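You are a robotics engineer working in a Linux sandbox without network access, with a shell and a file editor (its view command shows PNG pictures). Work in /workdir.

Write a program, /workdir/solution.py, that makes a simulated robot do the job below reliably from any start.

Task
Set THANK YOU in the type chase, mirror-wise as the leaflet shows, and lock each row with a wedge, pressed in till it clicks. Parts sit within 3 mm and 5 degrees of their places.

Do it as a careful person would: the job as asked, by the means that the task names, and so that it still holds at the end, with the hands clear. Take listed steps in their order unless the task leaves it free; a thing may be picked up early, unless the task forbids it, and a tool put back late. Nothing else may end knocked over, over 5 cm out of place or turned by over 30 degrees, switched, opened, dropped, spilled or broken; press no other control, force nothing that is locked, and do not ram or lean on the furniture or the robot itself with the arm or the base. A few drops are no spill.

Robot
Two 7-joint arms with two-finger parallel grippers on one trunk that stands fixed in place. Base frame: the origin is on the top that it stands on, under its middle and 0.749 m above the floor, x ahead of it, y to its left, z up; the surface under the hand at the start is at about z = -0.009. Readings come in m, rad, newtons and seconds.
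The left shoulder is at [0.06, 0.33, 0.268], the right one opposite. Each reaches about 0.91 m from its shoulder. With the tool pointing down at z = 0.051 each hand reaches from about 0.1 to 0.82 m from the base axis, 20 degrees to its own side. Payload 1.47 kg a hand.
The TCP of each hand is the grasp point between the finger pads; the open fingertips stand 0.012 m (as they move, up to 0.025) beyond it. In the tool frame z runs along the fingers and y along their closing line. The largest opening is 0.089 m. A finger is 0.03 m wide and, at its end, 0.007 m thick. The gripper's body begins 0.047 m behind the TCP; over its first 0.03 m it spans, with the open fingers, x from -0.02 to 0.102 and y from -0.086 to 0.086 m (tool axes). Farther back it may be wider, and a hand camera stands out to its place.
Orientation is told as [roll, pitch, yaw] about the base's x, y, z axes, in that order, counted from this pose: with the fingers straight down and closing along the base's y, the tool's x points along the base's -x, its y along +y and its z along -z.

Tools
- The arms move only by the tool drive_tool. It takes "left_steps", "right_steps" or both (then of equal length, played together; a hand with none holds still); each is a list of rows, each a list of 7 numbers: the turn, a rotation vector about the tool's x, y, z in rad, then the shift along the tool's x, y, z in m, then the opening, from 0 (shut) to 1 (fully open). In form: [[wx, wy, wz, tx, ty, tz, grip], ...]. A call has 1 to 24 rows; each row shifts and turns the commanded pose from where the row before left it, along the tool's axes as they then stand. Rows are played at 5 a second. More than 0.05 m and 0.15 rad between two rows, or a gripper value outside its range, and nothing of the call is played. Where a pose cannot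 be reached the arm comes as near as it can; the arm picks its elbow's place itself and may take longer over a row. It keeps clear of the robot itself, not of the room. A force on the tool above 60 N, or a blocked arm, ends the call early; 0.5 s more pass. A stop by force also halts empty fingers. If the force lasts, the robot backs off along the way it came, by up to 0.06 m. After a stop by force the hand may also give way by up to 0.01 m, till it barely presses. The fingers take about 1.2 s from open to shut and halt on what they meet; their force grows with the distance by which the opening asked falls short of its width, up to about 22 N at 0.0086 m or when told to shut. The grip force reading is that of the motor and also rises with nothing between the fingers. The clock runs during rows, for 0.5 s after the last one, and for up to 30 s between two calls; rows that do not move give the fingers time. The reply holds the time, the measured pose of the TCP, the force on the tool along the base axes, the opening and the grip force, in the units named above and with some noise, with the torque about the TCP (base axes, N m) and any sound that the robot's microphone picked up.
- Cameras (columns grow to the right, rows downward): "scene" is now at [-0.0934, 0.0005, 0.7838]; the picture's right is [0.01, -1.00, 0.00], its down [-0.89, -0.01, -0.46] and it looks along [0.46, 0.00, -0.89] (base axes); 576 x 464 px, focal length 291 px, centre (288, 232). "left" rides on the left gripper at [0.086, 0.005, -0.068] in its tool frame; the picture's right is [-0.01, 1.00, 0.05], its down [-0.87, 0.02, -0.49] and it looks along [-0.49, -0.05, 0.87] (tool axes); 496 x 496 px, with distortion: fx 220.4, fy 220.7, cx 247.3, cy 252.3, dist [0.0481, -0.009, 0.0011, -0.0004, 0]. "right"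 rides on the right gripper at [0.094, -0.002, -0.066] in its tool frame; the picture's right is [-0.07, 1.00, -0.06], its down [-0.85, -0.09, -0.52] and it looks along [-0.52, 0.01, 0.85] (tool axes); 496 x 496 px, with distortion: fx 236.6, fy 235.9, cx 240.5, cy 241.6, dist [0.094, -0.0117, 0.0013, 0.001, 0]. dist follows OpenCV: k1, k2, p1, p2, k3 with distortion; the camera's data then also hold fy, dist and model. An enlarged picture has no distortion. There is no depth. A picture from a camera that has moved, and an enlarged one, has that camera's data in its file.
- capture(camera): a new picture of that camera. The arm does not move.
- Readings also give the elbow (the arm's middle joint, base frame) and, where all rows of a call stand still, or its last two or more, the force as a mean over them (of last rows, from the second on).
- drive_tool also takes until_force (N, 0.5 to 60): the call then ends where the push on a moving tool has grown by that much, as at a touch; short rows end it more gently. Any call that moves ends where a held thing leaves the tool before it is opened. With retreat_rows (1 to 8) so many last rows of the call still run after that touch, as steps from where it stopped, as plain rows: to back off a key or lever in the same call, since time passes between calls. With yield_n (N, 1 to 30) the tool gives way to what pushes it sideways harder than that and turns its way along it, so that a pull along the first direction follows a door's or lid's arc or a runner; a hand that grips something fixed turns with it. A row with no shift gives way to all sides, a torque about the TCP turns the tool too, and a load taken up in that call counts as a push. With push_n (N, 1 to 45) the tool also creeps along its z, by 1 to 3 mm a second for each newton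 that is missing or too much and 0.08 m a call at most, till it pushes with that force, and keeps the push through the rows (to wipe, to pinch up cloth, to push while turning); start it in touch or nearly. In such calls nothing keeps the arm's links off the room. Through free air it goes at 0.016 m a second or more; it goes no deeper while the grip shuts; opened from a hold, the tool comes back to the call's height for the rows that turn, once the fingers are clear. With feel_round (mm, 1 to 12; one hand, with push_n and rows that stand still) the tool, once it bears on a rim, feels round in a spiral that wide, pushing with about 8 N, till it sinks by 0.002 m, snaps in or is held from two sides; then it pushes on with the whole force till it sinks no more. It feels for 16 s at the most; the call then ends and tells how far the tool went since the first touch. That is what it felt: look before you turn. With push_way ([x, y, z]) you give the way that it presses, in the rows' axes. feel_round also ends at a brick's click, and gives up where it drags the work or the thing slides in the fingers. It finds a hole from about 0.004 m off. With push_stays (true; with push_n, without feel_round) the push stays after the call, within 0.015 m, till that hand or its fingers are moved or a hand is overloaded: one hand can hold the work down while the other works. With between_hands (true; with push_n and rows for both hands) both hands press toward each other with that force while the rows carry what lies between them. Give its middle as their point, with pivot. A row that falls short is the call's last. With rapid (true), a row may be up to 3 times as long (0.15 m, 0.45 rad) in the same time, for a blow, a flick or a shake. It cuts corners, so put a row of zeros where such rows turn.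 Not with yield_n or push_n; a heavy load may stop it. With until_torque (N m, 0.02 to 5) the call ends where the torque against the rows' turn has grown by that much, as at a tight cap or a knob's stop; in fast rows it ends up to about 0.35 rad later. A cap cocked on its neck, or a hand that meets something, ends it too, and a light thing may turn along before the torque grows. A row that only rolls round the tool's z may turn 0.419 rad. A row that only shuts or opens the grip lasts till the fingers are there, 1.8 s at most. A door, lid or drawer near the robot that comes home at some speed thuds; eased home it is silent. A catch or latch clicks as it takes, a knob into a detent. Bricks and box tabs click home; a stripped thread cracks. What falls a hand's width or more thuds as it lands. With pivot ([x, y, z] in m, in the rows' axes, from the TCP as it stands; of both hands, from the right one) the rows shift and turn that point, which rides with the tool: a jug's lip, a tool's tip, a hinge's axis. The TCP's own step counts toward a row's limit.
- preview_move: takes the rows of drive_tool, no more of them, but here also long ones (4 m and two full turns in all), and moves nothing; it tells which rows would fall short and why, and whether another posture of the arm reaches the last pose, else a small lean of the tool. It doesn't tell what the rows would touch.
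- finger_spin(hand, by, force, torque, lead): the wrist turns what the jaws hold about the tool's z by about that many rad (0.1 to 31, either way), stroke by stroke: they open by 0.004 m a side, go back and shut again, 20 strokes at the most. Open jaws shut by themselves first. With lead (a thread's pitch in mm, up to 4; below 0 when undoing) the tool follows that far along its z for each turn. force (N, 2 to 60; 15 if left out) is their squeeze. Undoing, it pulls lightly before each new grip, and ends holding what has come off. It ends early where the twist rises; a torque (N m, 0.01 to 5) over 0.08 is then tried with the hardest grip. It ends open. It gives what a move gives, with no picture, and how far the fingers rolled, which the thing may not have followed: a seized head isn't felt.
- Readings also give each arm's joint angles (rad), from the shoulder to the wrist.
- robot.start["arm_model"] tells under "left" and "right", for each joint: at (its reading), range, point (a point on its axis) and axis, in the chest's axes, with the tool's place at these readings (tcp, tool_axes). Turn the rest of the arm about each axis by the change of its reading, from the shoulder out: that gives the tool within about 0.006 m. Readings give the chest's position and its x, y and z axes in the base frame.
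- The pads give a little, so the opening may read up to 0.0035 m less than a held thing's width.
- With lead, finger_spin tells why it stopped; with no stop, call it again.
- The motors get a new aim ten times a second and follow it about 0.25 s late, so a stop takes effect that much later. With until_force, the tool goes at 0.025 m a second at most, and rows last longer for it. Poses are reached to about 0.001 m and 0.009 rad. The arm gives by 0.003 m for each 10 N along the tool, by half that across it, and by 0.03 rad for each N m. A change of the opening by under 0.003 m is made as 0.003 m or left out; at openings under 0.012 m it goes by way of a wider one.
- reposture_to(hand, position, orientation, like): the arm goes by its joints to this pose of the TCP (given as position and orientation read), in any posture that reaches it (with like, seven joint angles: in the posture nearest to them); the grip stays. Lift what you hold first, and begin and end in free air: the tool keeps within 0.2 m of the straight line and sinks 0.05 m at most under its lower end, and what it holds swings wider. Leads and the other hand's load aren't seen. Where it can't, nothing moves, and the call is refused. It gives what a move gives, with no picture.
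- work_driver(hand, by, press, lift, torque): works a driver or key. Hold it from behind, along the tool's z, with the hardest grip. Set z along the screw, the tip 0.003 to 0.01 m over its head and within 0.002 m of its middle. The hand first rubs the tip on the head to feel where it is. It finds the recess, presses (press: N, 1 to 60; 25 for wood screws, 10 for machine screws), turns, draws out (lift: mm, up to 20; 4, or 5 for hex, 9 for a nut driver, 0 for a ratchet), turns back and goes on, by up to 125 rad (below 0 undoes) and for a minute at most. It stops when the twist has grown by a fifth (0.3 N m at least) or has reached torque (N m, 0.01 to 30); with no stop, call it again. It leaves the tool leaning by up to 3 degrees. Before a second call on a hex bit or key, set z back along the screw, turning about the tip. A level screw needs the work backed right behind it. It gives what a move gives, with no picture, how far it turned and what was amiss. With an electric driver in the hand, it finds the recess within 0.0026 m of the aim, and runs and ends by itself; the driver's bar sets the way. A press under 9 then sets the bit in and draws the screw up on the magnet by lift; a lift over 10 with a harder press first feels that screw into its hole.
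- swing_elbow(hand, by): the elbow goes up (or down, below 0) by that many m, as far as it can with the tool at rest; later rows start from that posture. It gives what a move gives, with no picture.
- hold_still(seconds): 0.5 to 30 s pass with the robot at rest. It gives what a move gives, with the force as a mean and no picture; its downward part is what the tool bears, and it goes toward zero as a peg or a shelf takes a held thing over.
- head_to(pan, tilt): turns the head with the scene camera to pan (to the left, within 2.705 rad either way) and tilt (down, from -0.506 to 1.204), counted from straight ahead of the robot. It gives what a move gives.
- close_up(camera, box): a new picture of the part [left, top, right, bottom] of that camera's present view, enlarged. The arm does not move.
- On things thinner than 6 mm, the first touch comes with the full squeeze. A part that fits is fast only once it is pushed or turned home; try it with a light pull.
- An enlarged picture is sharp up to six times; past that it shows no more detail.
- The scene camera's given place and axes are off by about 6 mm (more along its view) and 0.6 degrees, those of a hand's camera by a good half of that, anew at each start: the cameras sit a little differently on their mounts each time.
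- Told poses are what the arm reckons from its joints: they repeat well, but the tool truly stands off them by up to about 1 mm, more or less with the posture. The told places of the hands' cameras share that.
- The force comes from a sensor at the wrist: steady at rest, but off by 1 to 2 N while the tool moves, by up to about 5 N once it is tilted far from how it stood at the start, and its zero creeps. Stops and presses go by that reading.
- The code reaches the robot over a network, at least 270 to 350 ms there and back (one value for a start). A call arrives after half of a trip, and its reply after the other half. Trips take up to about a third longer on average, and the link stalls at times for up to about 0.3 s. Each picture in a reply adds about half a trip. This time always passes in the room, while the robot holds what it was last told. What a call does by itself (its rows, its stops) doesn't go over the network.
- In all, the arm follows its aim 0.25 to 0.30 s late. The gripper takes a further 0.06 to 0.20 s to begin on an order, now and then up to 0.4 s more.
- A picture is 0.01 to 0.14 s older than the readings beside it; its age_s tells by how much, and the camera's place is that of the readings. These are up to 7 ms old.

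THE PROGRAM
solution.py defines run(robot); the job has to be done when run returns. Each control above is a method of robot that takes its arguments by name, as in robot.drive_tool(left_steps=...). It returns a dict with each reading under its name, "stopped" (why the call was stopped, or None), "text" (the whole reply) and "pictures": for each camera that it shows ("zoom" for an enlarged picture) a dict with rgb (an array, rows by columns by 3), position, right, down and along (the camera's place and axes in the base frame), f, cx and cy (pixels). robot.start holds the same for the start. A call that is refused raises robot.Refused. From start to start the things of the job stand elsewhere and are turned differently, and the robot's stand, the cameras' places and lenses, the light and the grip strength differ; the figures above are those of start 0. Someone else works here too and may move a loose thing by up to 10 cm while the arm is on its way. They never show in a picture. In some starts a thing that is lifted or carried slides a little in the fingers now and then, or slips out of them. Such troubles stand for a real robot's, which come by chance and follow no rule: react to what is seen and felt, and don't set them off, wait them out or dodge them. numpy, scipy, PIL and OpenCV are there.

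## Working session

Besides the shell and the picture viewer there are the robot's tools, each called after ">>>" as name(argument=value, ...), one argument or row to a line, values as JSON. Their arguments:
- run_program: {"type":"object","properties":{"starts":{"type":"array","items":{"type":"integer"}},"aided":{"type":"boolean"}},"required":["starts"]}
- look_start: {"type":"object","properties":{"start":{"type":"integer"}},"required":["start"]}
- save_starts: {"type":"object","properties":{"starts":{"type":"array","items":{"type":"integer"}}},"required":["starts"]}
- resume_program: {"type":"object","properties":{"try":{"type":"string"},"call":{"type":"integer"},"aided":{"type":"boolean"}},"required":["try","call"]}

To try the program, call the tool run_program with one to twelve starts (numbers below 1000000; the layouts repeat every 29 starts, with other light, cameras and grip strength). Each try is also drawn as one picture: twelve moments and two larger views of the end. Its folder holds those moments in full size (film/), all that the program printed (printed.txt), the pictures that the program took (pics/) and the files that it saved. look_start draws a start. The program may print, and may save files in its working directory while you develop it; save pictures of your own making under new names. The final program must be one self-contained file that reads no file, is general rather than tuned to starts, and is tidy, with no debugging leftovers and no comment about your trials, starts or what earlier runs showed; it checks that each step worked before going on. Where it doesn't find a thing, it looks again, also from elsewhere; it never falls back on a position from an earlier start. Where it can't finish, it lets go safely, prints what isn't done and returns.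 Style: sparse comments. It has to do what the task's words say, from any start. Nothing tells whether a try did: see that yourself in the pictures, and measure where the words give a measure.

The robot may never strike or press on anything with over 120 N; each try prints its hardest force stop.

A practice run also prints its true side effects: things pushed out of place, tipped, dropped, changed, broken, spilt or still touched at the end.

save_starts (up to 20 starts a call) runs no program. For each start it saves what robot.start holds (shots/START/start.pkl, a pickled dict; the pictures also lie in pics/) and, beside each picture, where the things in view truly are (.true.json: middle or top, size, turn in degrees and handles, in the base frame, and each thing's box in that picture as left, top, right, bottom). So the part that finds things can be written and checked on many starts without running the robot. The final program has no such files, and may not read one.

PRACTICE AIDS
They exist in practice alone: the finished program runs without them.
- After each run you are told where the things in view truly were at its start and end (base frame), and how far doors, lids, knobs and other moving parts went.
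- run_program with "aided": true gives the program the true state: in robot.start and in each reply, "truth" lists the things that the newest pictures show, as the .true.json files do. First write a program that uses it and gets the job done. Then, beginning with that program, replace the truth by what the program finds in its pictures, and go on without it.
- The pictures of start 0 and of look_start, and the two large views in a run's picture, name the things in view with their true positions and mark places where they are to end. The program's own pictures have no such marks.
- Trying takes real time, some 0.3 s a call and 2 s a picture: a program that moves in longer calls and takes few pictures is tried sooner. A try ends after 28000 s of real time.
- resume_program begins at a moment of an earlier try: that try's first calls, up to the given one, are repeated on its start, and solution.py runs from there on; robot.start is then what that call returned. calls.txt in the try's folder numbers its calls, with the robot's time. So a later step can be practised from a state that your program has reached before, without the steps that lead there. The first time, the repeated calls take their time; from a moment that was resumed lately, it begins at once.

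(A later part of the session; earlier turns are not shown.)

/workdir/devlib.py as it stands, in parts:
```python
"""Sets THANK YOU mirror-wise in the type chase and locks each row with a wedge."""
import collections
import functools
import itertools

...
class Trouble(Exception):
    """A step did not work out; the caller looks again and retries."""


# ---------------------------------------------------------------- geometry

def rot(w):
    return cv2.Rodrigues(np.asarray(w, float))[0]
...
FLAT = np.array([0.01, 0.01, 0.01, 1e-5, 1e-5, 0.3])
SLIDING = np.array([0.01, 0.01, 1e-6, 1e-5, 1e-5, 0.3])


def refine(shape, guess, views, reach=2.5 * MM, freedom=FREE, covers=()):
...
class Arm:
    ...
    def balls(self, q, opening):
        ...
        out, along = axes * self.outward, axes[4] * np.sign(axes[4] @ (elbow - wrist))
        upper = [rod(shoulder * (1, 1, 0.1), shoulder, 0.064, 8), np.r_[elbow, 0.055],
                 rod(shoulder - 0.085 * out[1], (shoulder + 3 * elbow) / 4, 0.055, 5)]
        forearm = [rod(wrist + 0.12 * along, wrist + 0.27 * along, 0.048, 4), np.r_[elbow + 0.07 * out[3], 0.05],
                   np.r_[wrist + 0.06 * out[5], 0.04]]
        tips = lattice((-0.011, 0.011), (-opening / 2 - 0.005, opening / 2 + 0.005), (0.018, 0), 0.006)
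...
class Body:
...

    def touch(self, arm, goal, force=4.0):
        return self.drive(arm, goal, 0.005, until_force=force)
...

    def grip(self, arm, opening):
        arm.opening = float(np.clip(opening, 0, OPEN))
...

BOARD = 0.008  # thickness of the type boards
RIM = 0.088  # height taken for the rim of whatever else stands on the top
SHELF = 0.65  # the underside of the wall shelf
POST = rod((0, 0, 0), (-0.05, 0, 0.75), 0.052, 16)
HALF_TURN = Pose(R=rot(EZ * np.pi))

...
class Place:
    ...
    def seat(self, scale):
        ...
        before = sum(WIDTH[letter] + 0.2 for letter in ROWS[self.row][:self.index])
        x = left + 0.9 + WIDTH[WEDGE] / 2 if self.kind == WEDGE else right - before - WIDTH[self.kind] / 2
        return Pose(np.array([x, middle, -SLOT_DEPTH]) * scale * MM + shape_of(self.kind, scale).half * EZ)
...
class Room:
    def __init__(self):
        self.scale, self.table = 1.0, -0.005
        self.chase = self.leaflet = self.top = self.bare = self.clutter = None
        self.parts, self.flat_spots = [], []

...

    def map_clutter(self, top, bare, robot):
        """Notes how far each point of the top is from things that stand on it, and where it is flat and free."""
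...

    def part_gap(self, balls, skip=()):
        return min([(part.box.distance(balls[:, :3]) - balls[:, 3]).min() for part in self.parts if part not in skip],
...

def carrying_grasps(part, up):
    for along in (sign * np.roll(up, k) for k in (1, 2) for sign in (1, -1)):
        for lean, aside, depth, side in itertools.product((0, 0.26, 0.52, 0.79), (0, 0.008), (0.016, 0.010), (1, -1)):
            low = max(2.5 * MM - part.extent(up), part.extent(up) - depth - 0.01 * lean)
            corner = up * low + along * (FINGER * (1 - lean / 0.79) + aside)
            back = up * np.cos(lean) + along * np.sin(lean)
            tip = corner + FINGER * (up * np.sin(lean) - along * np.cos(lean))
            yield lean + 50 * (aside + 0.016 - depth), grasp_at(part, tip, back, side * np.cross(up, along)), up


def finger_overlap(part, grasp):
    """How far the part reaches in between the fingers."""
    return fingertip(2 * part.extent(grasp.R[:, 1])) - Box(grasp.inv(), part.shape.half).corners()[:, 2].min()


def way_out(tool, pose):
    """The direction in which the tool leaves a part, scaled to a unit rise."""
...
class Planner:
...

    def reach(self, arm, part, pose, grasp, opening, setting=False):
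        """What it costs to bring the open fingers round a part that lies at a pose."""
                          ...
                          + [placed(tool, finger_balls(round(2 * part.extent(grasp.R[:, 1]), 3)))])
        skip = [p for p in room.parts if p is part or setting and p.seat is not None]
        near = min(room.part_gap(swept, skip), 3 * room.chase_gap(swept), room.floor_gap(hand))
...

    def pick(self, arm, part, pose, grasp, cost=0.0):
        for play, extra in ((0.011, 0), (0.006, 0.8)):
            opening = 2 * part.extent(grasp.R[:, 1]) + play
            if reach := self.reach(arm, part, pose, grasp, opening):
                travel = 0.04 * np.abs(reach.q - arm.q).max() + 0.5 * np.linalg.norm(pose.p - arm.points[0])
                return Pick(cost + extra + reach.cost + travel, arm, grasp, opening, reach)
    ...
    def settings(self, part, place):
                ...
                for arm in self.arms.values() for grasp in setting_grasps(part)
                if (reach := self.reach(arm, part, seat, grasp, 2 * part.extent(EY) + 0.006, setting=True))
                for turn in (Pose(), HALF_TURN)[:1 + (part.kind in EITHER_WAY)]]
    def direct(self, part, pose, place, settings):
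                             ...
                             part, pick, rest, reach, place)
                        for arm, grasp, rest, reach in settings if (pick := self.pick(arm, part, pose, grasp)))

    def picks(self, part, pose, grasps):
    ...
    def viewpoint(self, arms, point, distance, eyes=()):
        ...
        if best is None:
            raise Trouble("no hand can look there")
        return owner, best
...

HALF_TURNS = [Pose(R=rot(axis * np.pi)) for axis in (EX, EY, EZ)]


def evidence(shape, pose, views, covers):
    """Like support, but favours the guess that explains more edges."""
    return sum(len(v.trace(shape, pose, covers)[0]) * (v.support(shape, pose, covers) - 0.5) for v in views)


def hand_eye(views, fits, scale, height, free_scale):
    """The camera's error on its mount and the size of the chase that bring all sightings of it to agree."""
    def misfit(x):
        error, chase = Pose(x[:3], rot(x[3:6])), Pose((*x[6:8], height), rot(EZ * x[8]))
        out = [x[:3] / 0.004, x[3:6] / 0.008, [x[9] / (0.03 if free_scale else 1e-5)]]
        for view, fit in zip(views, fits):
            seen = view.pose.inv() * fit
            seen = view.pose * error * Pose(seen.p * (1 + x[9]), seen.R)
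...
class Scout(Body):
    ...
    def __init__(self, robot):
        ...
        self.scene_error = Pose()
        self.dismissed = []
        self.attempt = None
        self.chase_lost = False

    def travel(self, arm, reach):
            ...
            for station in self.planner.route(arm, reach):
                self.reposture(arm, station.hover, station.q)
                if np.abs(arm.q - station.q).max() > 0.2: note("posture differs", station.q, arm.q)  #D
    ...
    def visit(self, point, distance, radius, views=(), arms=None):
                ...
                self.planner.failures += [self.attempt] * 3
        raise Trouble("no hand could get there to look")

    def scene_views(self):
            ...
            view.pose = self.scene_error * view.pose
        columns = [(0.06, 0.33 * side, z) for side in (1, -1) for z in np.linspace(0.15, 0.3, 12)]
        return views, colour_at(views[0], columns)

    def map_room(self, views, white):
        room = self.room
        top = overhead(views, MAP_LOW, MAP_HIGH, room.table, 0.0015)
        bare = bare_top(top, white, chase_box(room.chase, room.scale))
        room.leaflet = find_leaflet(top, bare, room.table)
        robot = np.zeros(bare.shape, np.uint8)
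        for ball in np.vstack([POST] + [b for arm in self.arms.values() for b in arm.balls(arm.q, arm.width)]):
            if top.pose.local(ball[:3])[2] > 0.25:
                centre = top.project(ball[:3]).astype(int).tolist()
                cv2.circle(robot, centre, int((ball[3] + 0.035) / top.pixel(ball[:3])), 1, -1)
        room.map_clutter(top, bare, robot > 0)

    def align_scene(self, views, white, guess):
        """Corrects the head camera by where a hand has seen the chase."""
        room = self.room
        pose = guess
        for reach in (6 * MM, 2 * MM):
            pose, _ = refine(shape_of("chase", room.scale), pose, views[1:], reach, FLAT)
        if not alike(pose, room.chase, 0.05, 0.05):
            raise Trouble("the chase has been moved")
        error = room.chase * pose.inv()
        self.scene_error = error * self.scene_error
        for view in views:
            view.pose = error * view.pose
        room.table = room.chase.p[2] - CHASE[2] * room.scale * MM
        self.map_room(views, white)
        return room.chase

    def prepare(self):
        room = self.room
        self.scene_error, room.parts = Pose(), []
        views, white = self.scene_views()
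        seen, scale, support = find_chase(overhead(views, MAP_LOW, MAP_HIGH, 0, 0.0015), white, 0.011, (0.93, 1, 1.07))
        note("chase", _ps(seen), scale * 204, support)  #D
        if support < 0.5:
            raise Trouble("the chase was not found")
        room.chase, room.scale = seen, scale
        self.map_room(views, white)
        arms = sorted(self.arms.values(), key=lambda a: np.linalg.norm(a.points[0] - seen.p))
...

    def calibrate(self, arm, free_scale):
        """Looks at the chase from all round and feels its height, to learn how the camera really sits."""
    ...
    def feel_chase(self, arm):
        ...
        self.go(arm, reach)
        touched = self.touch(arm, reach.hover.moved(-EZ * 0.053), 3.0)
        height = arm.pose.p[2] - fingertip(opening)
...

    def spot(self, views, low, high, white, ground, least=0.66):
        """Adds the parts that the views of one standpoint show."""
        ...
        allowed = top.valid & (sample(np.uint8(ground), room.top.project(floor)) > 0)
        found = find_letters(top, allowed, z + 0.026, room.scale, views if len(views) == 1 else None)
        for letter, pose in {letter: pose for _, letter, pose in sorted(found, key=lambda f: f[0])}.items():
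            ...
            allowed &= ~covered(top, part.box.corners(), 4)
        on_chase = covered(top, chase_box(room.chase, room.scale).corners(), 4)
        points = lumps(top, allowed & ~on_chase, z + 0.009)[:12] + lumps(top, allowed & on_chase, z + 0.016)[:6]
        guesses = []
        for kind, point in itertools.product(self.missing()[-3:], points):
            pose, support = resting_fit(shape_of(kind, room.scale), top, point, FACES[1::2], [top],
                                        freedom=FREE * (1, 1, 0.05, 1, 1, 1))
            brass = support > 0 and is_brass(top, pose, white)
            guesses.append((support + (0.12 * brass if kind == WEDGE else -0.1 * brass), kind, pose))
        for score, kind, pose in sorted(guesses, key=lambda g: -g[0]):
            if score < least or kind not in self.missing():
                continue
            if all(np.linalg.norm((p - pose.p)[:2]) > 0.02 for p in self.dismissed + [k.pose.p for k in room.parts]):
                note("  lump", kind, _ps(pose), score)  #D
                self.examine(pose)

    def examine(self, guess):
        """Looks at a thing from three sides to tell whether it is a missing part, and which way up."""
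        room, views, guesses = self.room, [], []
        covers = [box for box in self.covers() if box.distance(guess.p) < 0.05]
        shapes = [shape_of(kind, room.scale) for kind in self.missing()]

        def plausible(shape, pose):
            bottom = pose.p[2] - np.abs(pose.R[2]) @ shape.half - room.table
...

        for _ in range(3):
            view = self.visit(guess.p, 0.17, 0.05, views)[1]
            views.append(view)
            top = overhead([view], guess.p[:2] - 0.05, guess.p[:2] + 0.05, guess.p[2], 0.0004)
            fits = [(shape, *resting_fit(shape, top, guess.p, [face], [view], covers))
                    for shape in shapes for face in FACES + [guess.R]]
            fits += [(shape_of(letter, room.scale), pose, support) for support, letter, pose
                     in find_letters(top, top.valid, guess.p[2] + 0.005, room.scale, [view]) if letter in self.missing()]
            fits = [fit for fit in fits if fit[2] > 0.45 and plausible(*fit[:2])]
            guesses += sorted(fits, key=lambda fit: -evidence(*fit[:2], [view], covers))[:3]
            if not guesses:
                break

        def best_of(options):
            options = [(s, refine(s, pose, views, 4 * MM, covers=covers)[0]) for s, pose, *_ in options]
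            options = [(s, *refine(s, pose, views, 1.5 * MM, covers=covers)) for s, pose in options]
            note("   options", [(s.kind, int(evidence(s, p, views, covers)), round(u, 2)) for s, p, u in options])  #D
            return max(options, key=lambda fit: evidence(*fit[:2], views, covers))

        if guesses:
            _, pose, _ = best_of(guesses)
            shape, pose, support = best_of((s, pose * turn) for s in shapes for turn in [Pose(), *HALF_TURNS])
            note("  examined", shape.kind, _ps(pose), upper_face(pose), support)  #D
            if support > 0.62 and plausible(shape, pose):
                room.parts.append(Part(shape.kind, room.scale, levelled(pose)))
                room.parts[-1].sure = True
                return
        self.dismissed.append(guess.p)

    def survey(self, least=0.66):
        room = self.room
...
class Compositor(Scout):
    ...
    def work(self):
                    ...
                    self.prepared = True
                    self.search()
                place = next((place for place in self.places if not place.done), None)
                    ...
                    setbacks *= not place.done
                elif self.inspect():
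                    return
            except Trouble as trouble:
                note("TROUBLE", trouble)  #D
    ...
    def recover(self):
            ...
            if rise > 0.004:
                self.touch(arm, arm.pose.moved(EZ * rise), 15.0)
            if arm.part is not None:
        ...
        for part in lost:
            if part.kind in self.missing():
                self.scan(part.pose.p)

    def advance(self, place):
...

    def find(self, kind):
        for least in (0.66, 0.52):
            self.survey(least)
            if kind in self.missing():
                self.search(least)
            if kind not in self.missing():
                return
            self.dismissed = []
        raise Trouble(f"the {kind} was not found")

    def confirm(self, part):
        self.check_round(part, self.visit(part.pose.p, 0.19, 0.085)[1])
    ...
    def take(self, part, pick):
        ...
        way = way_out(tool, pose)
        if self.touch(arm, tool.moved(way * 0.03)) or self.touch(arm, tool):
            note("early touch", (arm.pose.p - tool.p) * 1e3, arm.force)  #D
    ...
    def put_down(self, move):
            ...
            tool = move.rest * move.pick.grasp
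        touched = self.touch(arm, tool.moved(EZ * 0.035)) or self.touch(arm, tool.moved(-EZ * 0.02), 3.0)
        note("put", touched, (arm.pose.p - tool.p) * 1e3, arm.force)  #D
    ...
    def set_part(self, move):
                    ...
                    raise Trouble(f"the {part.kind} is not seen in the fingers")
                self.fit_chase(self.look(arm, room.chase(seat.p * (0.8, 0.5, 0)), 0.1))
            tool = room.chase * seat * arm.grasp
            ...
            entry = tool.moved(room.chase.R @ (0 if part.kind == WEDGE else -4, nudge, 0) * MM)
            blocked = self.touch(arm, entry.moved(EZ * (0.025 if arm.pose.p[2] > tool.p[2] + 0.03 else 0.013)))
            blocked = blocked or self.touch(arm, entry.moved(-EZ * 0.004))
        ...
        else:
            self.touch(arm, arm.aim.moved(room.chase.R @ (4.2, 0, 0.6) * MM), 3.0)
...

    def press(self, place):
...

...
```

View /workdir/v1.png

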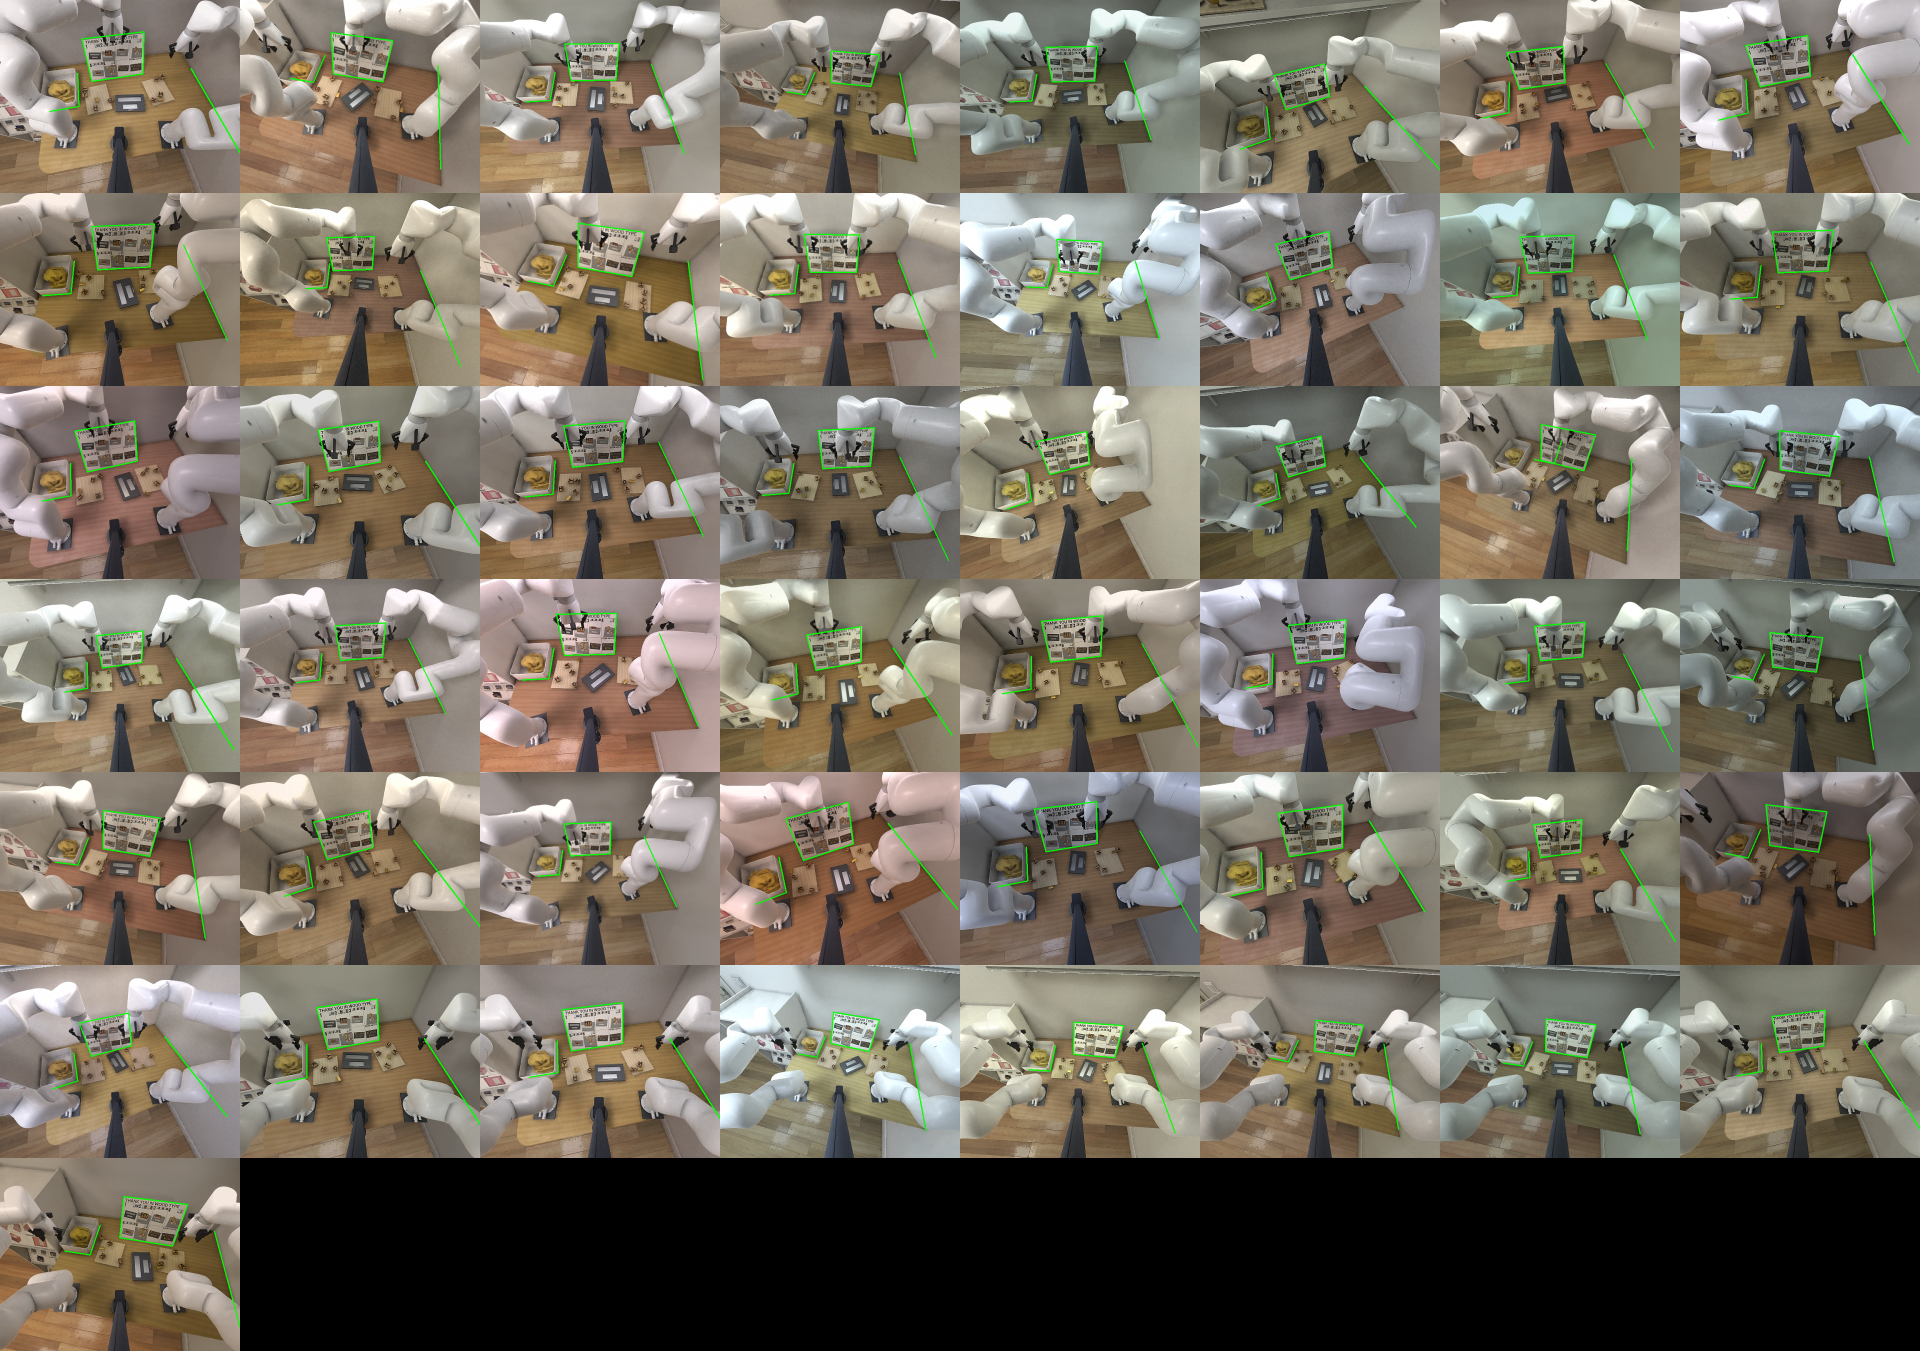

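```bash
cd /workdir && cat > e1.py <<'E'
from ed import *
# --- outlines
sub('d','''def fit_outline(view, wood, corners, guess, span, turn):
    """Places an outline so that it has the wooden top on its right and a pale thing on its left."""
    corners = np.array(corners, float)
    edges = [(point, np.cross(unit((b - a) * (1, 1, 0)), EZ)) for a, b in itertools.pairwise(corners)
''','''def fit_outline(view, wood, lines, guess, span, turn):
    """Places an outline so that its lines have the wooden top on their right and a pale thing on their left."""
    edges = [(point, np.cross(unit((b - a) * (1, 1, 0)), EZ)) for a, b in np.array(list(lines), float)
''')
between('f','BOARD = ','POST = ','''BOARD = 0.008  # thickness of the type boards
LEAFLET = np.array([0.42, 0.153, 0.265])  # a card that leans back from the middle of its foot
BASKET = np.array([0.25, 0.33, 0.092])
SHELF = 0.65  # the underside of the wall shelf
''')
sub('f','''        self.chase = self.leaflet = self.top = self.bare = self.clutter = None
''','''        self.chase = self.leaflet = self.basket = self.wall = None
        self.doubt = 0.02
''')
between('f','    def map_clutter(','    def part_gap(','''    def find_large_things(self, view, wood):
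        card = np.array([(-0.5, 1, 1), (-0.5, 0, 0), (0.5, 0, 0), (0.5, 1, 1)]) * LEAFLET
        ahead = Pose((0.48, 0, self.table), rot(-EZ * np.pi / 2))
        self.leaflet = fit_outline(view, wood, itertools.pairwise(card / (1, 3, 3)), ahead, (0.18, 0.36), 0.48)
        if self.leaflet is None:
            return
        wood = np.where(covered(view, self.leaflet(card), 3), 1, wood)
        lines = [((-0.16, 0, z), (0, 0, z)) for z in (0, 0.07)] + [((0, 0, 0), (0, 0.27, 0))]
        corner = fit_outline(view, wood, lines, Pose((0.3, 0.38, self.table), self.leaflet.R), (0.204, 0.24), 0.096)
        self.basket = corner and Box(corner * Pose(BASKET / (-2, 2, 2) + (0, -0.008, 0)), BASKET / 2)
        self.wall = fit_outline(view, wood, [(0.4 * EY, -0.4 * EY)], Pose((0.2, -0.7, self.table), self.leaflet.R),
                                (0, 0.24), 0.096)

    def open_ground(self, top):
        """Where a view shows the work top rather than a wall or one of the large things."""
        uv = np.dstack(np.indices(top.valid.shape)[::-1])[2::4, 2::4]
        free = np.all([self.wide_gaps(top.ground(uv, self.table + z)) > -self.doubt for z in (0.01, 0.05, 0.09)], 0)
        return top.valid & (cv2.resize(np.uint8(free), top.valid.shape[::-1], interpolation=cv2.INTER_NEAREST) > 0)

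    def find_flat_spots(self, top, hidden):
        ground, pixel = top.ground(np.dstack(np.indices(hidden.shape)[::-1]), self.table), top.pixel(EZ * self.table)
        busy = np.linalg.norm(cv2.GaussianBlur(top.edges(1.0), (0, 0), 1.5), axis=-1)
        busy += hidden | ~top.valid | (self.wide_gaps(ground) < 0.05)
        busy = cv2.GaussianBlur(cv2.dilate(busy, disc(0.032 / pixel)), (0, 0), 4)
        handy = (np.abs(ground[..., 0] - 0.32) < 0.2) & (np.abs(ground[..., 1]) < 0.36)
        self.flat_spots = [ground[v, u] for u, v in peaks_of((1 - busy) * handy, 0.04 / pixel, 0.6)[:12]]

    def wide_gaps(self, points):
        """Clearance from the walls, the shelf and the large things, whose places are known only roughly."""
        gaps = [max([0.55] + [part.pose.p[1] + 0.13 for part in self.parts]) - points[..., 1]]
        if self.leaflet is not None:
            (x, y, z), (w, d, h) = np.moveaxis(self.leaflet.local(points), -1, 0), LEAFLET
            gaps += [corner_gap(np.maximum((z * d - y * h) / np.hypot(d, h), z - h), np.abs(x) - w / 2),
                     0.2 - y, corner_gap(-0.14 - y, SHELF + self.doubt - points[..., 2])]
        if self.basket is not None:
            gaps.append(self.basket.distance(points))
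        if self.wall is not None:
            gaps.append(-self.wall.local(points)[..., 0] - 0.01)
        return np.min(gaps, axis=0) - self.doubt

    def wide_gap(self, balls):
        return (self.wide_gaps(balls[:, :3]) - balls[:, 3]).min()

''')
sub('f','x = left + 0.9 +','x = left + 0.4 +')
# --- arm model
sub('e','''        upper = [rod(shoulder * (1, 1, 0.1), shoulder, 0.064, 8), np.r_[elbow, 0.055],
                 rod(shoulder - 0.085 * out[1], (shoulder + 3 * elbow) / 4, 0.055, 5)]
        forearm = [rod(wrist + 0.12 * along, wrist + 0.27 * along, 0.048, 4), np.r_[elbow + 0.07 * out[3], 0.05],
''','''        foot = shoulder * (1, 1, 0) + 0.014 * EX
        upper = [rod(foot, foot + 0.07 * EZ, 0.059, 4), rod(shoulder * (1, 1, 0.4), shoulder, 0.064, 6),
                 rod(shoulder - 0.085 * out[1], (shoulder + 3 * elbow) / 4, 0.055, 5), np.r_[elbow, 0.055]]
        forearm = [rod(wrist + 0.12 * along, wrist + 0.27 * along, 0.048, 4), np.r_[elbow + 0.07 * out[3], 0.058],
''')
between('e','    def touch(','    def grip(','''    def approach(self, arm, goal, force=4.0):
        return self.drive(arm, goal, 0.005, until_force=force)

    def touch(self, arm, goal, force=4.0):
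        return self.drive(arm, goal, 0.0025, until_force=force)

    def reposture(self, arm, goal, q):
        """Goes by the joints. Tells whether the robot took the order."""
        arm.parked = False
        angles = Rotation.from_matrix(goal.R @ DOWN).as_euler("xyz")
        try:
            reply = self.call("reposture_to", hand=arm.name, position=goal.p.tolist(), orientation=angles.tolist(),
                              like=q.tolist())
        except Trouble:
            return False
        arm.aimed(goal)
        self.check_hold(arm)
        if reply["stopped"] or np.linalg.norm(arm.pose.p - goal.p) > 0.005:
            raise Trouble(f"the {arm.name} arm did not arrive: {reply['stopped']}")
        return True

    def swing_to(self, arm, goal, q):
        """Goes to a posture at once or, where the robot finds no such way, bit by bit."""
        if not self.reposture(arm, goal, q):
            steps = [(arm.forward(step)[0], step) for step in np.linspace(arm.q, q, 5)[1:-1]]
            for pose, step in steps + [(goal, q)]:
                if not self.reposture(arm, pose, step):
                    self.drive(arm, pose)

''')
# --- planning
between('g','def carrying_grasps(','def finger_overlap(','''def carrying_grasps(part, up):
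    """Upright or leaning, over the middle or, to keep off something close by, over one end."""
    pad = np.array(lattice(np.arange(-15, 16, 2), [0], np.arange(-15, 0, 2), 0))[:, :3] * MM
    for along, lean, aside, depth in itertools.product([s * np.roll(up, k) for k in (1, 2) for s in (1, -1)],
                                                       (0, 0.26, 0.52, 0.79), (0, 0.008, 0.016, 0.022), (0.016, 0.01)):
        low = max(2.5 * MM - part.extent(up), part.extent(up) - depth - 0.01 * lean)
        corner = up * low + along * (FINGER * (1 - lean / 0.79) + aside)
        back = up * np.cos(lean) + along * np.sin(lean)
        tip = corner + FINGER * (up * np.sin(lean) - along * np.cos(lean))
        for side in (1, -1):
            grasp = grasp_at(part, tip, back, side * np.cross(up, along))
            if (np.abs(tip + pad @ grasp.R.T) < part.shape.half - 1.5 * MM * np.abs(up)).all(1).mean() > 0.13:
                yield lean + 50 * (aside + 0.016 - depth), grasp, up


''')
sub('g','''    def pick(self, arm, part, pose, grasp, cost=0.0):''','''    def pick(self, arm, part, pose, grasp, cost=0.0, in_row=False):''')
sub('g','''            if reach := self.reach(arm, part, pose, grasp, opening):
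                travel''','''            if reach := self.reach(arm, part, pose, grasp, opening, in_row):
                travel''')
sub('g','opening, setting=False):','opening, in_row=False):')
sub('g','or setting and p.seat','or in_row and p.seat')
sub('g','+ 0.006, setting=True))','+ 0.006, in_row=True))')
sub('g','''                        for arm, grasp, rest, reach in settings if (pick := self.pick(arm, part, pose, grasp)))''','''                        for arm, grasp, rest, reach in settings
                        if (pick := self.pick(arm, part, pose, grasp, in_row=alike(pose, rest, 0.012, 0.3))))''')
# --- scout
sub('h','self.reposture(arm, station.hover, station.q)','self.swing_to(arm, station.hover, station.q)')
between('h','def evidence(','def hand_eye(','''def evidence(shape, pose, views, covers):
    """A score that favours the guess that explains more edges, and the support. Views may be a little off."""
    fits = [refine(shape, pose, [view], 1.8 * MM, NUDGED, covers) for view in views]
    score = sum(len(view.trace(shape, fit, covers)[0]) * (support - 0.5) for view, (fit, support) in zip(views, fits))
    return score, np.mean([support for _, support in fits])


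def robot_white(view):
    return colour_at(view, [(0.06, 0.33 * side, z) for side in (1, -1) for z in np.linspace(0.15, 0.3, 12)])


''')
sub('c','''SLIDING = np.array([0.01, 0.01, 1e-6, 1e-5, 1e-5, 0.3])
''','''SLIDING = np.array([0.01, 0.01, 1e-6, 1e-5, 1e-5, 0.3])
NUDGED = np.array([3e-4, 3e-4, 1e-6, 1e-5, 1e-5, 1e-5])
''')
sub('h','''        self.dismissed = []
        self.attempt = None
        self.chase_lost = False
''','''        self.suspects, self.dismissed = [], []
        self.attempt = None
        self.chase_lost = False
        self.map_room([view_of(robot.start["pictures"]["scene"], Pose())])
''')
between('h','        columns = [(0.06','    def calibrate(','''        return views

    def behind_robot(self, view, margin):
        hidden = np.zeros(view.valid.shape, np.uint8)
        for ball in np.vstack([POST] + [b for arm in self.arms.values() for b in arm.balls(arm.q, arm.width)]):
            if view.pose.local(ball[:3])[2] > 0.22:
                centre = view.project(ball[:3]).astype(int).tolist()
                cv2.circle(hidden, centre, int((ball[3] + margin) / view.pixel(ball[:3])), 1, -1)
        return hidden > 0

    def map_room(self, views):
        wide, top = views[0], overhead(views, MAP_LOW, MAP_HIGH, self.room.table, 0.0015)
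        self.room.find_large_things(wide, woodiness(wide, robot_white(wide), self.behind_robot(wide, 0.02)))
        self.room.find_flat_spots(top, self.behind_robot(top, 0.03))
        return top

    def align_scene(self, views, guess):
        """Corrects the head camera by where a hand has seen the chase."""
        room = self.room
        pose = guess
        for reach in (6 * MM, 2 * MM):
            pose, _ = refine(shape_of("chase", room.scale), pose, views[1:], reach, FLAT)
        if not alike(pose, room.chase, 0.05, 0.05):
            raise Trouble("the chase has been moved")
        error = room.chase * pose.inv()
        self.scene_error = error * self.scene_error
        for view in views:
            view.pose = error * view.pose
        room.table = room.chase.p[2] - CHASE[2] * room.scale * MM
        self.map_room(views)
        return room.chase

    def prepare(self):
        room = self.room
        self.scene_error, room.parts = Pose(), []
        views = self.scene_views()
        seen, scale, support = find_chase(self.map_room(views), robot_white(views[0]), 0.011, (0.93, 1, 1.07))
        note("chase", _ps(seen), scale * 204, support)  #D
        if support < 0.5:
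            raise Trouble("the chase was not found")
        room.chase, room.scale = seen, scale
        arms = sorted(self.arms.values(), key=lambda a: np.linalg.norm(a.points[0] - seen.p))
        self.fit_chase(self.visit(seen.p, 0.32, 0.16, arms=arms[:1])[1])
        seen = self.align_scene(views, seen)
        for arm in arms:
            self.calibrate(arm, free_scale=arm is arms[0])
        self.align_scene(views, seen)
        room.doubt = 0.006
        self.spot(views, WORK_LOW, WORK_HIGH, robot_white(views[0]))

''')
between('h','    def spot(','        found = find_letters','''    def spot(self, views, low, high, white):
        """Adds the letters that the views of one standpoint show, and notes lumps that may be other parts."""
        room, z = self.room, self.room.table + BOARD / 2
        top = overhead(views, low, high, z + 0.02, 0.0007)
        allowed = room.open_ground(top)
''')
between('h','        on_chase = covered','    def examine(','''        on_chase = covered(top, chase_box(room.chase, room.scale).corners(), 4)
        points = [(point, 0) for point in lumps(top, allowed & ~on_chase, z + 0.009)[:14]]
        points += [(point, 0.1) for point in lumps(top, allowed & on_chase, z + 0.016)[:6]]
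        for kind, (point, doubt) in itertools.product(self.missing()[-3:], points):
            pose, support = resting_fit(shape_of(kind, room.scale), top, point, FACES[1::2], [top],
                                        freedom=FREE * (1, 1, 0.05, 1, 1, 1))
            if support > 0.4:
                red, yellow = tint(top, pose, white)
                brass = yellow > 0.4 and yellow - red > 0.26
                score = support + (0.12 if kind == WEDGE else -0.1) * brass - 0.15 * (yellow < 0.25) - doubt
                self.suspects.append((score, kind, pose))

    def follow_up(self, least):
        for score, kind, pose in sorted(self.suspects, key=lambda s: -s[0]):
            seen = self.dismissed + [part.pose.p for part in self.room.parts]
            if score > least and kind in self.missing() and all(np.hypot(*(p - pose.p)[:2]) > 0.022 for p in seen):
                note("  lump", kind, _ps(pose), score)  #D
                self.dismissed.append(pose.p)
                with contextlib.suppress(Unreachable):
                    self.examine(pose)

''')
between('h','        for _ in range(3):\n            view = self.visit(guess.p','\n\n#----' if False else '    def survey(','''        for _ in range(3):
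            arm, view = self.visit(guess.p, 0.17, 0.05, views)
            views.append(view)
            top = overhead([view], guess.p[:2] - 0.05, guess.p[:2] + 0.05, guess.p[2], 0.0004)
            fits = [(shape, *resting_fit(shape, top, guess.p, [face], [view], covers))
                    for shape in shapes for face in FACES + [guess.R]]
            fits += [(shape_of(letter, room.scale), pose, support) for support, letter, pose
                     in find_letters(top, top.valid, guess.p[2] + 0.005, room.scale, [view]) if letter in self.missing()]
            fits = [(shape, pose) for shape, pose, support in fits
                    if support > 0.5 and plausible(shape, pose) and tint(view, pose, arm.white)[1] > 0.1]
            guesses += sorted(fits, key=lambda fit: evidence(*fit, [view], covers))[-3:]
            if not guesses:
                return

        def best_of(options):
            for reach in (4 * MM, 2 * MM):
                options = [(s, refine(s, pose, views, reach, covers=covers)[0]) for s, pose in options]
            note("   options", [(s.kind, *np.round(evidence(s, p, views, covers), 2).tolist()) for s, p in options])  #D
            return max(((evidence(*fit, views, covers), *fit) for fit in options), key=lambda rated: rated[0])

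        pose = best_of(guesses)[2]
        (_, support), shape, pose = best_of([(s, pose * turn) for s in shapes for turn in [Pose(), *HALF_TURNS]])
        note("  examined", shape.kind, _ps(pose), upper_face(pose), support, tint(view, pose, arm.white))  #D
        if support > 0.68 and plausible(shape, pose):
            room.parts.append(Part(shape.kind, room.scale, levelled(pose)))
            room.parts[-1].sure = True

''')
between('h','    def survey(',None,'''    def survey(self):
        room, views = self.room, self.scene_views()
        top, white = self.map_room(views), robot_white(views[0])
        _, support = refine(shape_of("chase", room.scale), room.chase, [top], 4 * MM, SLIDING,
                            [part.box for part in room.parts])
        if support < 0.6 or self.chase_lost:
            pose, _, support = find_chase(top, white, room.chase.p[2], [room.scale])
            note("chase anew", _ps(pose), support)  #D
            if support < 0.35:
                raise Trouble("the chase was not found")
            room.move_chase(pose)
        self.chase_lost, self.suspects, self.dismissed = False, [], []
        self.spot(views, WORK_LOW, WORK_HIGH, white)

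    def scan(self, point, views=()):
        point = np.r_[point[:2], self.room.table + BOARD]
        arm, view = self.visit(point, 0.3, 0.15, views)
        self.spot([view], point[:2] - 0.14, point[:2] + 0.14, arm.white)
        return view

    def search(self, points, kinds, least):
        """Looks round each point from two sides till no part of these kinds is missing."""
        self.follow_up(0.8)
        for point in points:
            views = []
            with contextlib.suppress(Unreachable):
                while len(views) < 2 and set(kinds) & set(self.missing()):
                    views.append(self.scan(point, views))
                    self.follow_up(0.8)
        if set(kinds) & set(self.missing()):
            self.follow_up(least)
''')
between('d','def is_brass(',None,'''def tint(view, pose, white):
    """How red and how yellow a thing is."""
    spots = np.array(list(itertools.product((-3, 0, 3), (-10, -5, 0, 5, 10), (-5, 0, 5)))) * MM
    return (colour_at(view, pose(spots)) - white)[1:]
''')
sub('a','import collections\n','import collections\nimport contextlib\n')
sub('a','''retries."""
''','''retries."""


class Unreachable(Trouble):
    """No hand gets to a place."""
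''')
sub('g','raise Trouble("no hand can look there")','raise Unreachable("no hand can look there")')
sub('h','raise Trouble("no hand could get there to look")','raise Unreachable("no hand could get there to look")')
sub('h','''HALF_TURNS = [''','''BEHIND_ARMS = [(0.19, -0.34), (0.19, 0.34)]  # where the head camera does not see the top
ALL_OVER = BEHIND_ARMS + [(x, y) for x in (0.2, 0.4) for y in (-0.11, 0.11)] + [(0.42, -0.36), (0.4, 0.3)]
HALF_TURNS = [''')
sub('h','''        touched = self.touch(arm, reach.hover.moved(-EZ * 0.053), 3.0)''','''        touched = self.touch(arm, reach.hover.moved(-EZ * 0.053), 3.0)''')
# --- job
sub('i','self.search()','self.search(BEHIND_ARMS, self.missing(), 0.7)')
sub('i','self.touch(arm, arm.pose.moved(EZ * rise), 15.0)','self.approach(arm, arm.pose.moved(EZ * rise), 15.0)')
sub('i','''            if part.kind in self.missing():
                self.scan(part.pose.p)
''','''            self.suspects, self.dismissed = [], []
            self.search([part.pose.p], [part.kind], 0.66)
''')
between('i','    def find(','    def confirm(','''    def find(self, kind):
        self.survey()
        for points, least in ((BEHIND_ARMS, 0.7), (ALL_OVER, 0.5)):
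            self.search(points, [kind], least)
        if kind in self.missing():
            raise Trouble(f"the {kind} was not found")

''')
sub('i','if self.touch(arm, tool.moved(way * 0.03)) or','if self.approach(arm, tool.moved(way * 0.025)) or')
sub('i','touched = self.touch(arm, tool.moved(EZ * 0.035)) or','touched = self.approach(arm, tool.moved(EZ * 0.025)) or')
sub('i','blocked = self.touch(arm, entry.moved(EZ * (0.025','blocked = self.approach(arm, entry.moved(EZ * (0.025')
sub('i','''            self.touch(arm, arm.aim.moved(room.chase.R @ (4.2, 0, 0.6) * MM), 3.0)
''','''            goal = arm.aim.moved(room.chase.R @ (4.5, 0, 0.6) * MM)
            for _ in range(3):
                if not self.touch(arm, goal, 3.0) or (goal.p - arm.pose.p) @ room.chase.R[:, 0] < 1.2 * MM:
                    break
''')
sub('i','''        place.part, part.seat = part, seat
        self.check_set(arm, [place])
''','''        place.part, part.seat = part, seat
        self.check_set([place], arm)
        if place.index == len(ROWS[place.row]) - 1:
            self.check_set(self.filled(place.row))
''')
sub('i','''        self.check_set(arm, [place])
        tool = room.chase * place.seat(room.scale) * best.grasp
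        self.touch(arm, tool.moved(EZ * 0.015)) or self.touch(arm, tool.moved(-EZ * 0.004))
        note("press touch", (arm.pose.p - tool.p) * 1e3, arm.force)  #D
        if arm.pose.p[2] - tool.p[2] > 0.009:
            raise Trouble("the fingers met something above the wedge")
        for force in (18.0, 32.0, 46.0, 55.0):
            self.drive(arm, arm.aim.moved(-EZ * 0.03), 0.0015, until_force=force)
            place.clicked = self.clicks > place.clicks_before
            note("pressed", force, (arm.pose.p - tool.p) * 1e3, place.clicked)  #D
            if place.clicked:
                break
        self.drive(arm, tool.moved(EZ * 0.05))
        self.grip(arm, 0.05)
        self.check_set(arm, [place])
''','''        self.sight_chase(arm, [part.seat])
        tool = room.chase * place.seat(room.scale) * best.grasp
        touched = self.approach(arm, tool.moved(EZ * 0.015)) or self.touch(arm, tool.moved(-EZ * 0.004))
        note("press touch", (arm.pose.p - tool.p) * 1e3, arm.force)  #D
        if touched and arm.pose.p[2] - tool.p[2] < 0.009:
            for force in (18.0, 32.0, 46.0, 55.0):
                self.drive(arm, arm.aim.moved(-EZ * 0.03), 0.0015, until_force=force)
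                place.clicked = self.clicks > place.clicks_before
                note("pressed", force, (arm.pose.p - tool.p) * 1e3, place.clicked)  #D
                if place.clicked:
                    break
        self.drive(arm, tool.moved(EZ * 0.05))
        self.grip(arm, 0.05)
        self.check_set([place], arm)
''')
sub('i','self.fit_chase(self.look(arm, room.chase(seat.p * (0.8, 0.5, 0)), 0.1))','self.sight_chase(arm, [seat])')
between('i','    def check_set(','    def finish(','''    def filled(self, row):
        return [place for place in self.places if place.row == row and place.part is not None]

    def sight_chase(self, arm, seats):
        view = self.look(arm, self.room.chase(np.mean([seat.p for seat in seats], 0) * (0.8, 0.5, 0)), 0.1)
        self.fit_chase(view)
        return view

    def sits(self, place, views):
        """One view tells little of height and tilt, so it only tests whether the part may be down in its place."""
        part, wanted = place.part, self.room.chase * place.part.seat
        loose_wedge = part.kind == WEDGE and not place.clicked
        freedom = FREE if len(views) > 1 else FLAT if loose_wedge else SLIDING
        covers = [box for box in self.covers(part) if box.distance(wanted.p) < 0.04]
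        pose, support = refine(part.shape, wanted, views, freedom=freedom, covers=covers)
        off = wanted.local(pose.p) * (1, 1, 0.25 if loose_wedge else 0.8)
        note("check", part.kind, len(views), wanted.local(pose.p) * 1e3, np.degrees(rotvec(wanted.R.T @ pose.R)), support)  #D
        locked = self.filled(place.row)[-1].clicked
        return support > 0.62 and np.linalg.norm(off) < (2.8 if locked else 2.2) * MM and alike(wanted, pose, 1, 0.085)

    def check_set(self, places, arm=None):
        """Makes sure that the parts of these places sit in them; in doubt it looks from other sides too."""
        room, views = self.room, []
        for _ in range(3):
            if views or arm is None:
                arm, _ = self.visit(np.mean([room.chase(place.part.seat.p) for place in places], 0), 0.2, None, views)
            before = room.chase
            view = self.sight_chase(arm, [place.part.seat for place in places])
            for earlier in views:
                earlier.pose = room.chase * before.inv() * earlier.pose
            views.append(view)
            places = [place for place in places if not self.sits(place, views)]
            if not places:
                return
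        row = self.filled(places[0].row)
        for place in places if row[-1].clicked else row[row.index(places[0]):]:
            place.part.lost = not self.refit(place.part, view)
            place.vacate()
        raise Trouble(f"{places[0]} is not in its place")

''')
sub('i','''                elif self.inspect():
                    return
''','''                else:
                    for row in range(len(ROWS)):
                        self.check_set(self.filled(row))
                    return
''')
E
python3 e1.py && cat t_plan.py
```

```text
"""kinematic dry run of the planner on true layouts: python3 t_plan.py starts..."""
from replay import *
import json,glob,time
def truth(s):
    T={}
    for k in range(s,100,29):
        for f in glob.glob(f'/workdir/shots/{k}/pics/*.true.json'):
            for t in json.load(open(f))['things']:
                if not any(u['name']==t['name'] and (t['name']!='locking wedge' or np.linalg.norm(np.subtract(u['centre'],t['centre']))<.02) for u in T.values()): T[len(T)]=t
    return list(T.values())
def setup(s):
    st=pickle.load(open(f'shots/{s}/start.pkl','rb'));T=truth(s);D={t['name']:t for t in T}
    arms={n:Arm(n,st) for n in SIDE};room=Room();P=Planner(arms,room);c=D['type chase']
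    room.scale=c['size'][0]/.204;room.table=c['foot_top_z'][0];room.chase=Pose([*c['centre'][:2],room.table+.016*room.scale],rot(EZ*np.radians(c['yaw'])))
    l=D['type leaflet'];room.leaflet=Pose([*l['centre'][:2],room.table],rot(EZ*np.radians(l['yaw'])))*Pose((0,-.0965,0))
    room.top=View(np.zeros((530,800,3),np.uint8),Pose((0.3,0,1),np.stack([-EY,-EX,-EZ],1)),1/.0015,(400,265))
    g=room.top.ground(np.dstack(np.indices((530,800))[::-1]),room.table);room.clutter=np.ones((530,800),np.float32)
    if b:=D.get('shirt basket'): room.clutter=np.float32(Box(Pose(b['centre'],rot(EZ*np.radians(b['yaw']))),np.array(b['size'])/2+(0,0,1)).distance(g))
    for t in T:
        if 'block' in t['name'] or 'wedge' in t['name']:
            k=WEDGE if 'wedge' in t['name'] else t['name'][7].upper()
            R=rot(EZ*np.radians(t['yaw']))
            if t['tilt']>60: R=R@FACES[1]
            elif t['tilt']>3: R=R@rot(EX*np.radians(t['tilt']))
            p=Part(k,room.scale,Pose(t['centre'],R));p.sure=True;p.pose.p[2]=t['foot_top_z'][0]+p.extent(R[2]);room.parts.append(p)
        if 'type board' in t['name']:
            room.flat_spots+=[Pose([*t['centre'][:2],room.table],rot(EZ*np.radians(t['yaw'])))((x,y,0)) for x in(-.04,.04) for y in(-.05,.05)]
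    return arms,room,P
def go(P,a,r,other=True):
    if other: o=P.arms[OTHER[a.name]];n=go(P,o,P.parking[o.name],False) if not np.allclose(o.q,P.parking[o.name].q) else 0
    n=len(P.route(a,r));a.q=r.q;a.pose=r.hover;return n
if __name__=='__main__':
  for s in map(int,sys.argv[1:]):
    arms,room,P=setup(s);t0=time.time();o=f'{s}:'
    for a in arms.values(): a.q=P.parking[a.name].q;a.pose=P.parking[a.name].hover;a.width=.045
    for pl in [Place(r,i) for r,w in enumerate(ROWS) for i in range(len(w)+1)]:
        o+=' '+pl.kind[0]
        for it in range(6):
            ps=[p for p in room.loose if p.kind==pl.kind]
            if not ps: o+='-';break
            try:
                m=P.next_move(ps[0],pl);a=m.pick.arm;n1=go(P,a,m.pick.reach);a.part,a.grasp=m.part,m.pick.grasp;n2=go(P,a,m.reach);a.part=None
            except Trouble as e: o+=f'!!{e}';a.part=None;break
            lean=np.degrees(np.arccos(-m.pick.reach.hover.R[2,2]))
            o+=f"({m.part.kind[0] if m.part is not ps[0] else ''}{a.name[0]}{m.cost:.0f}{'' if m.place else f'/{lean:.0f}'}{'' if n1*n2==1 else f' {n1}{n2}'}{'F' if abs(m.pick.reach.q[4])>2 else ''})"
            m.part.pose=m.rest
            if m.place: m.part.seat=room.chase.inv()*m.rest;break
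    print(o,f'{time.time()-t0:.0f}s',flush=True)
```

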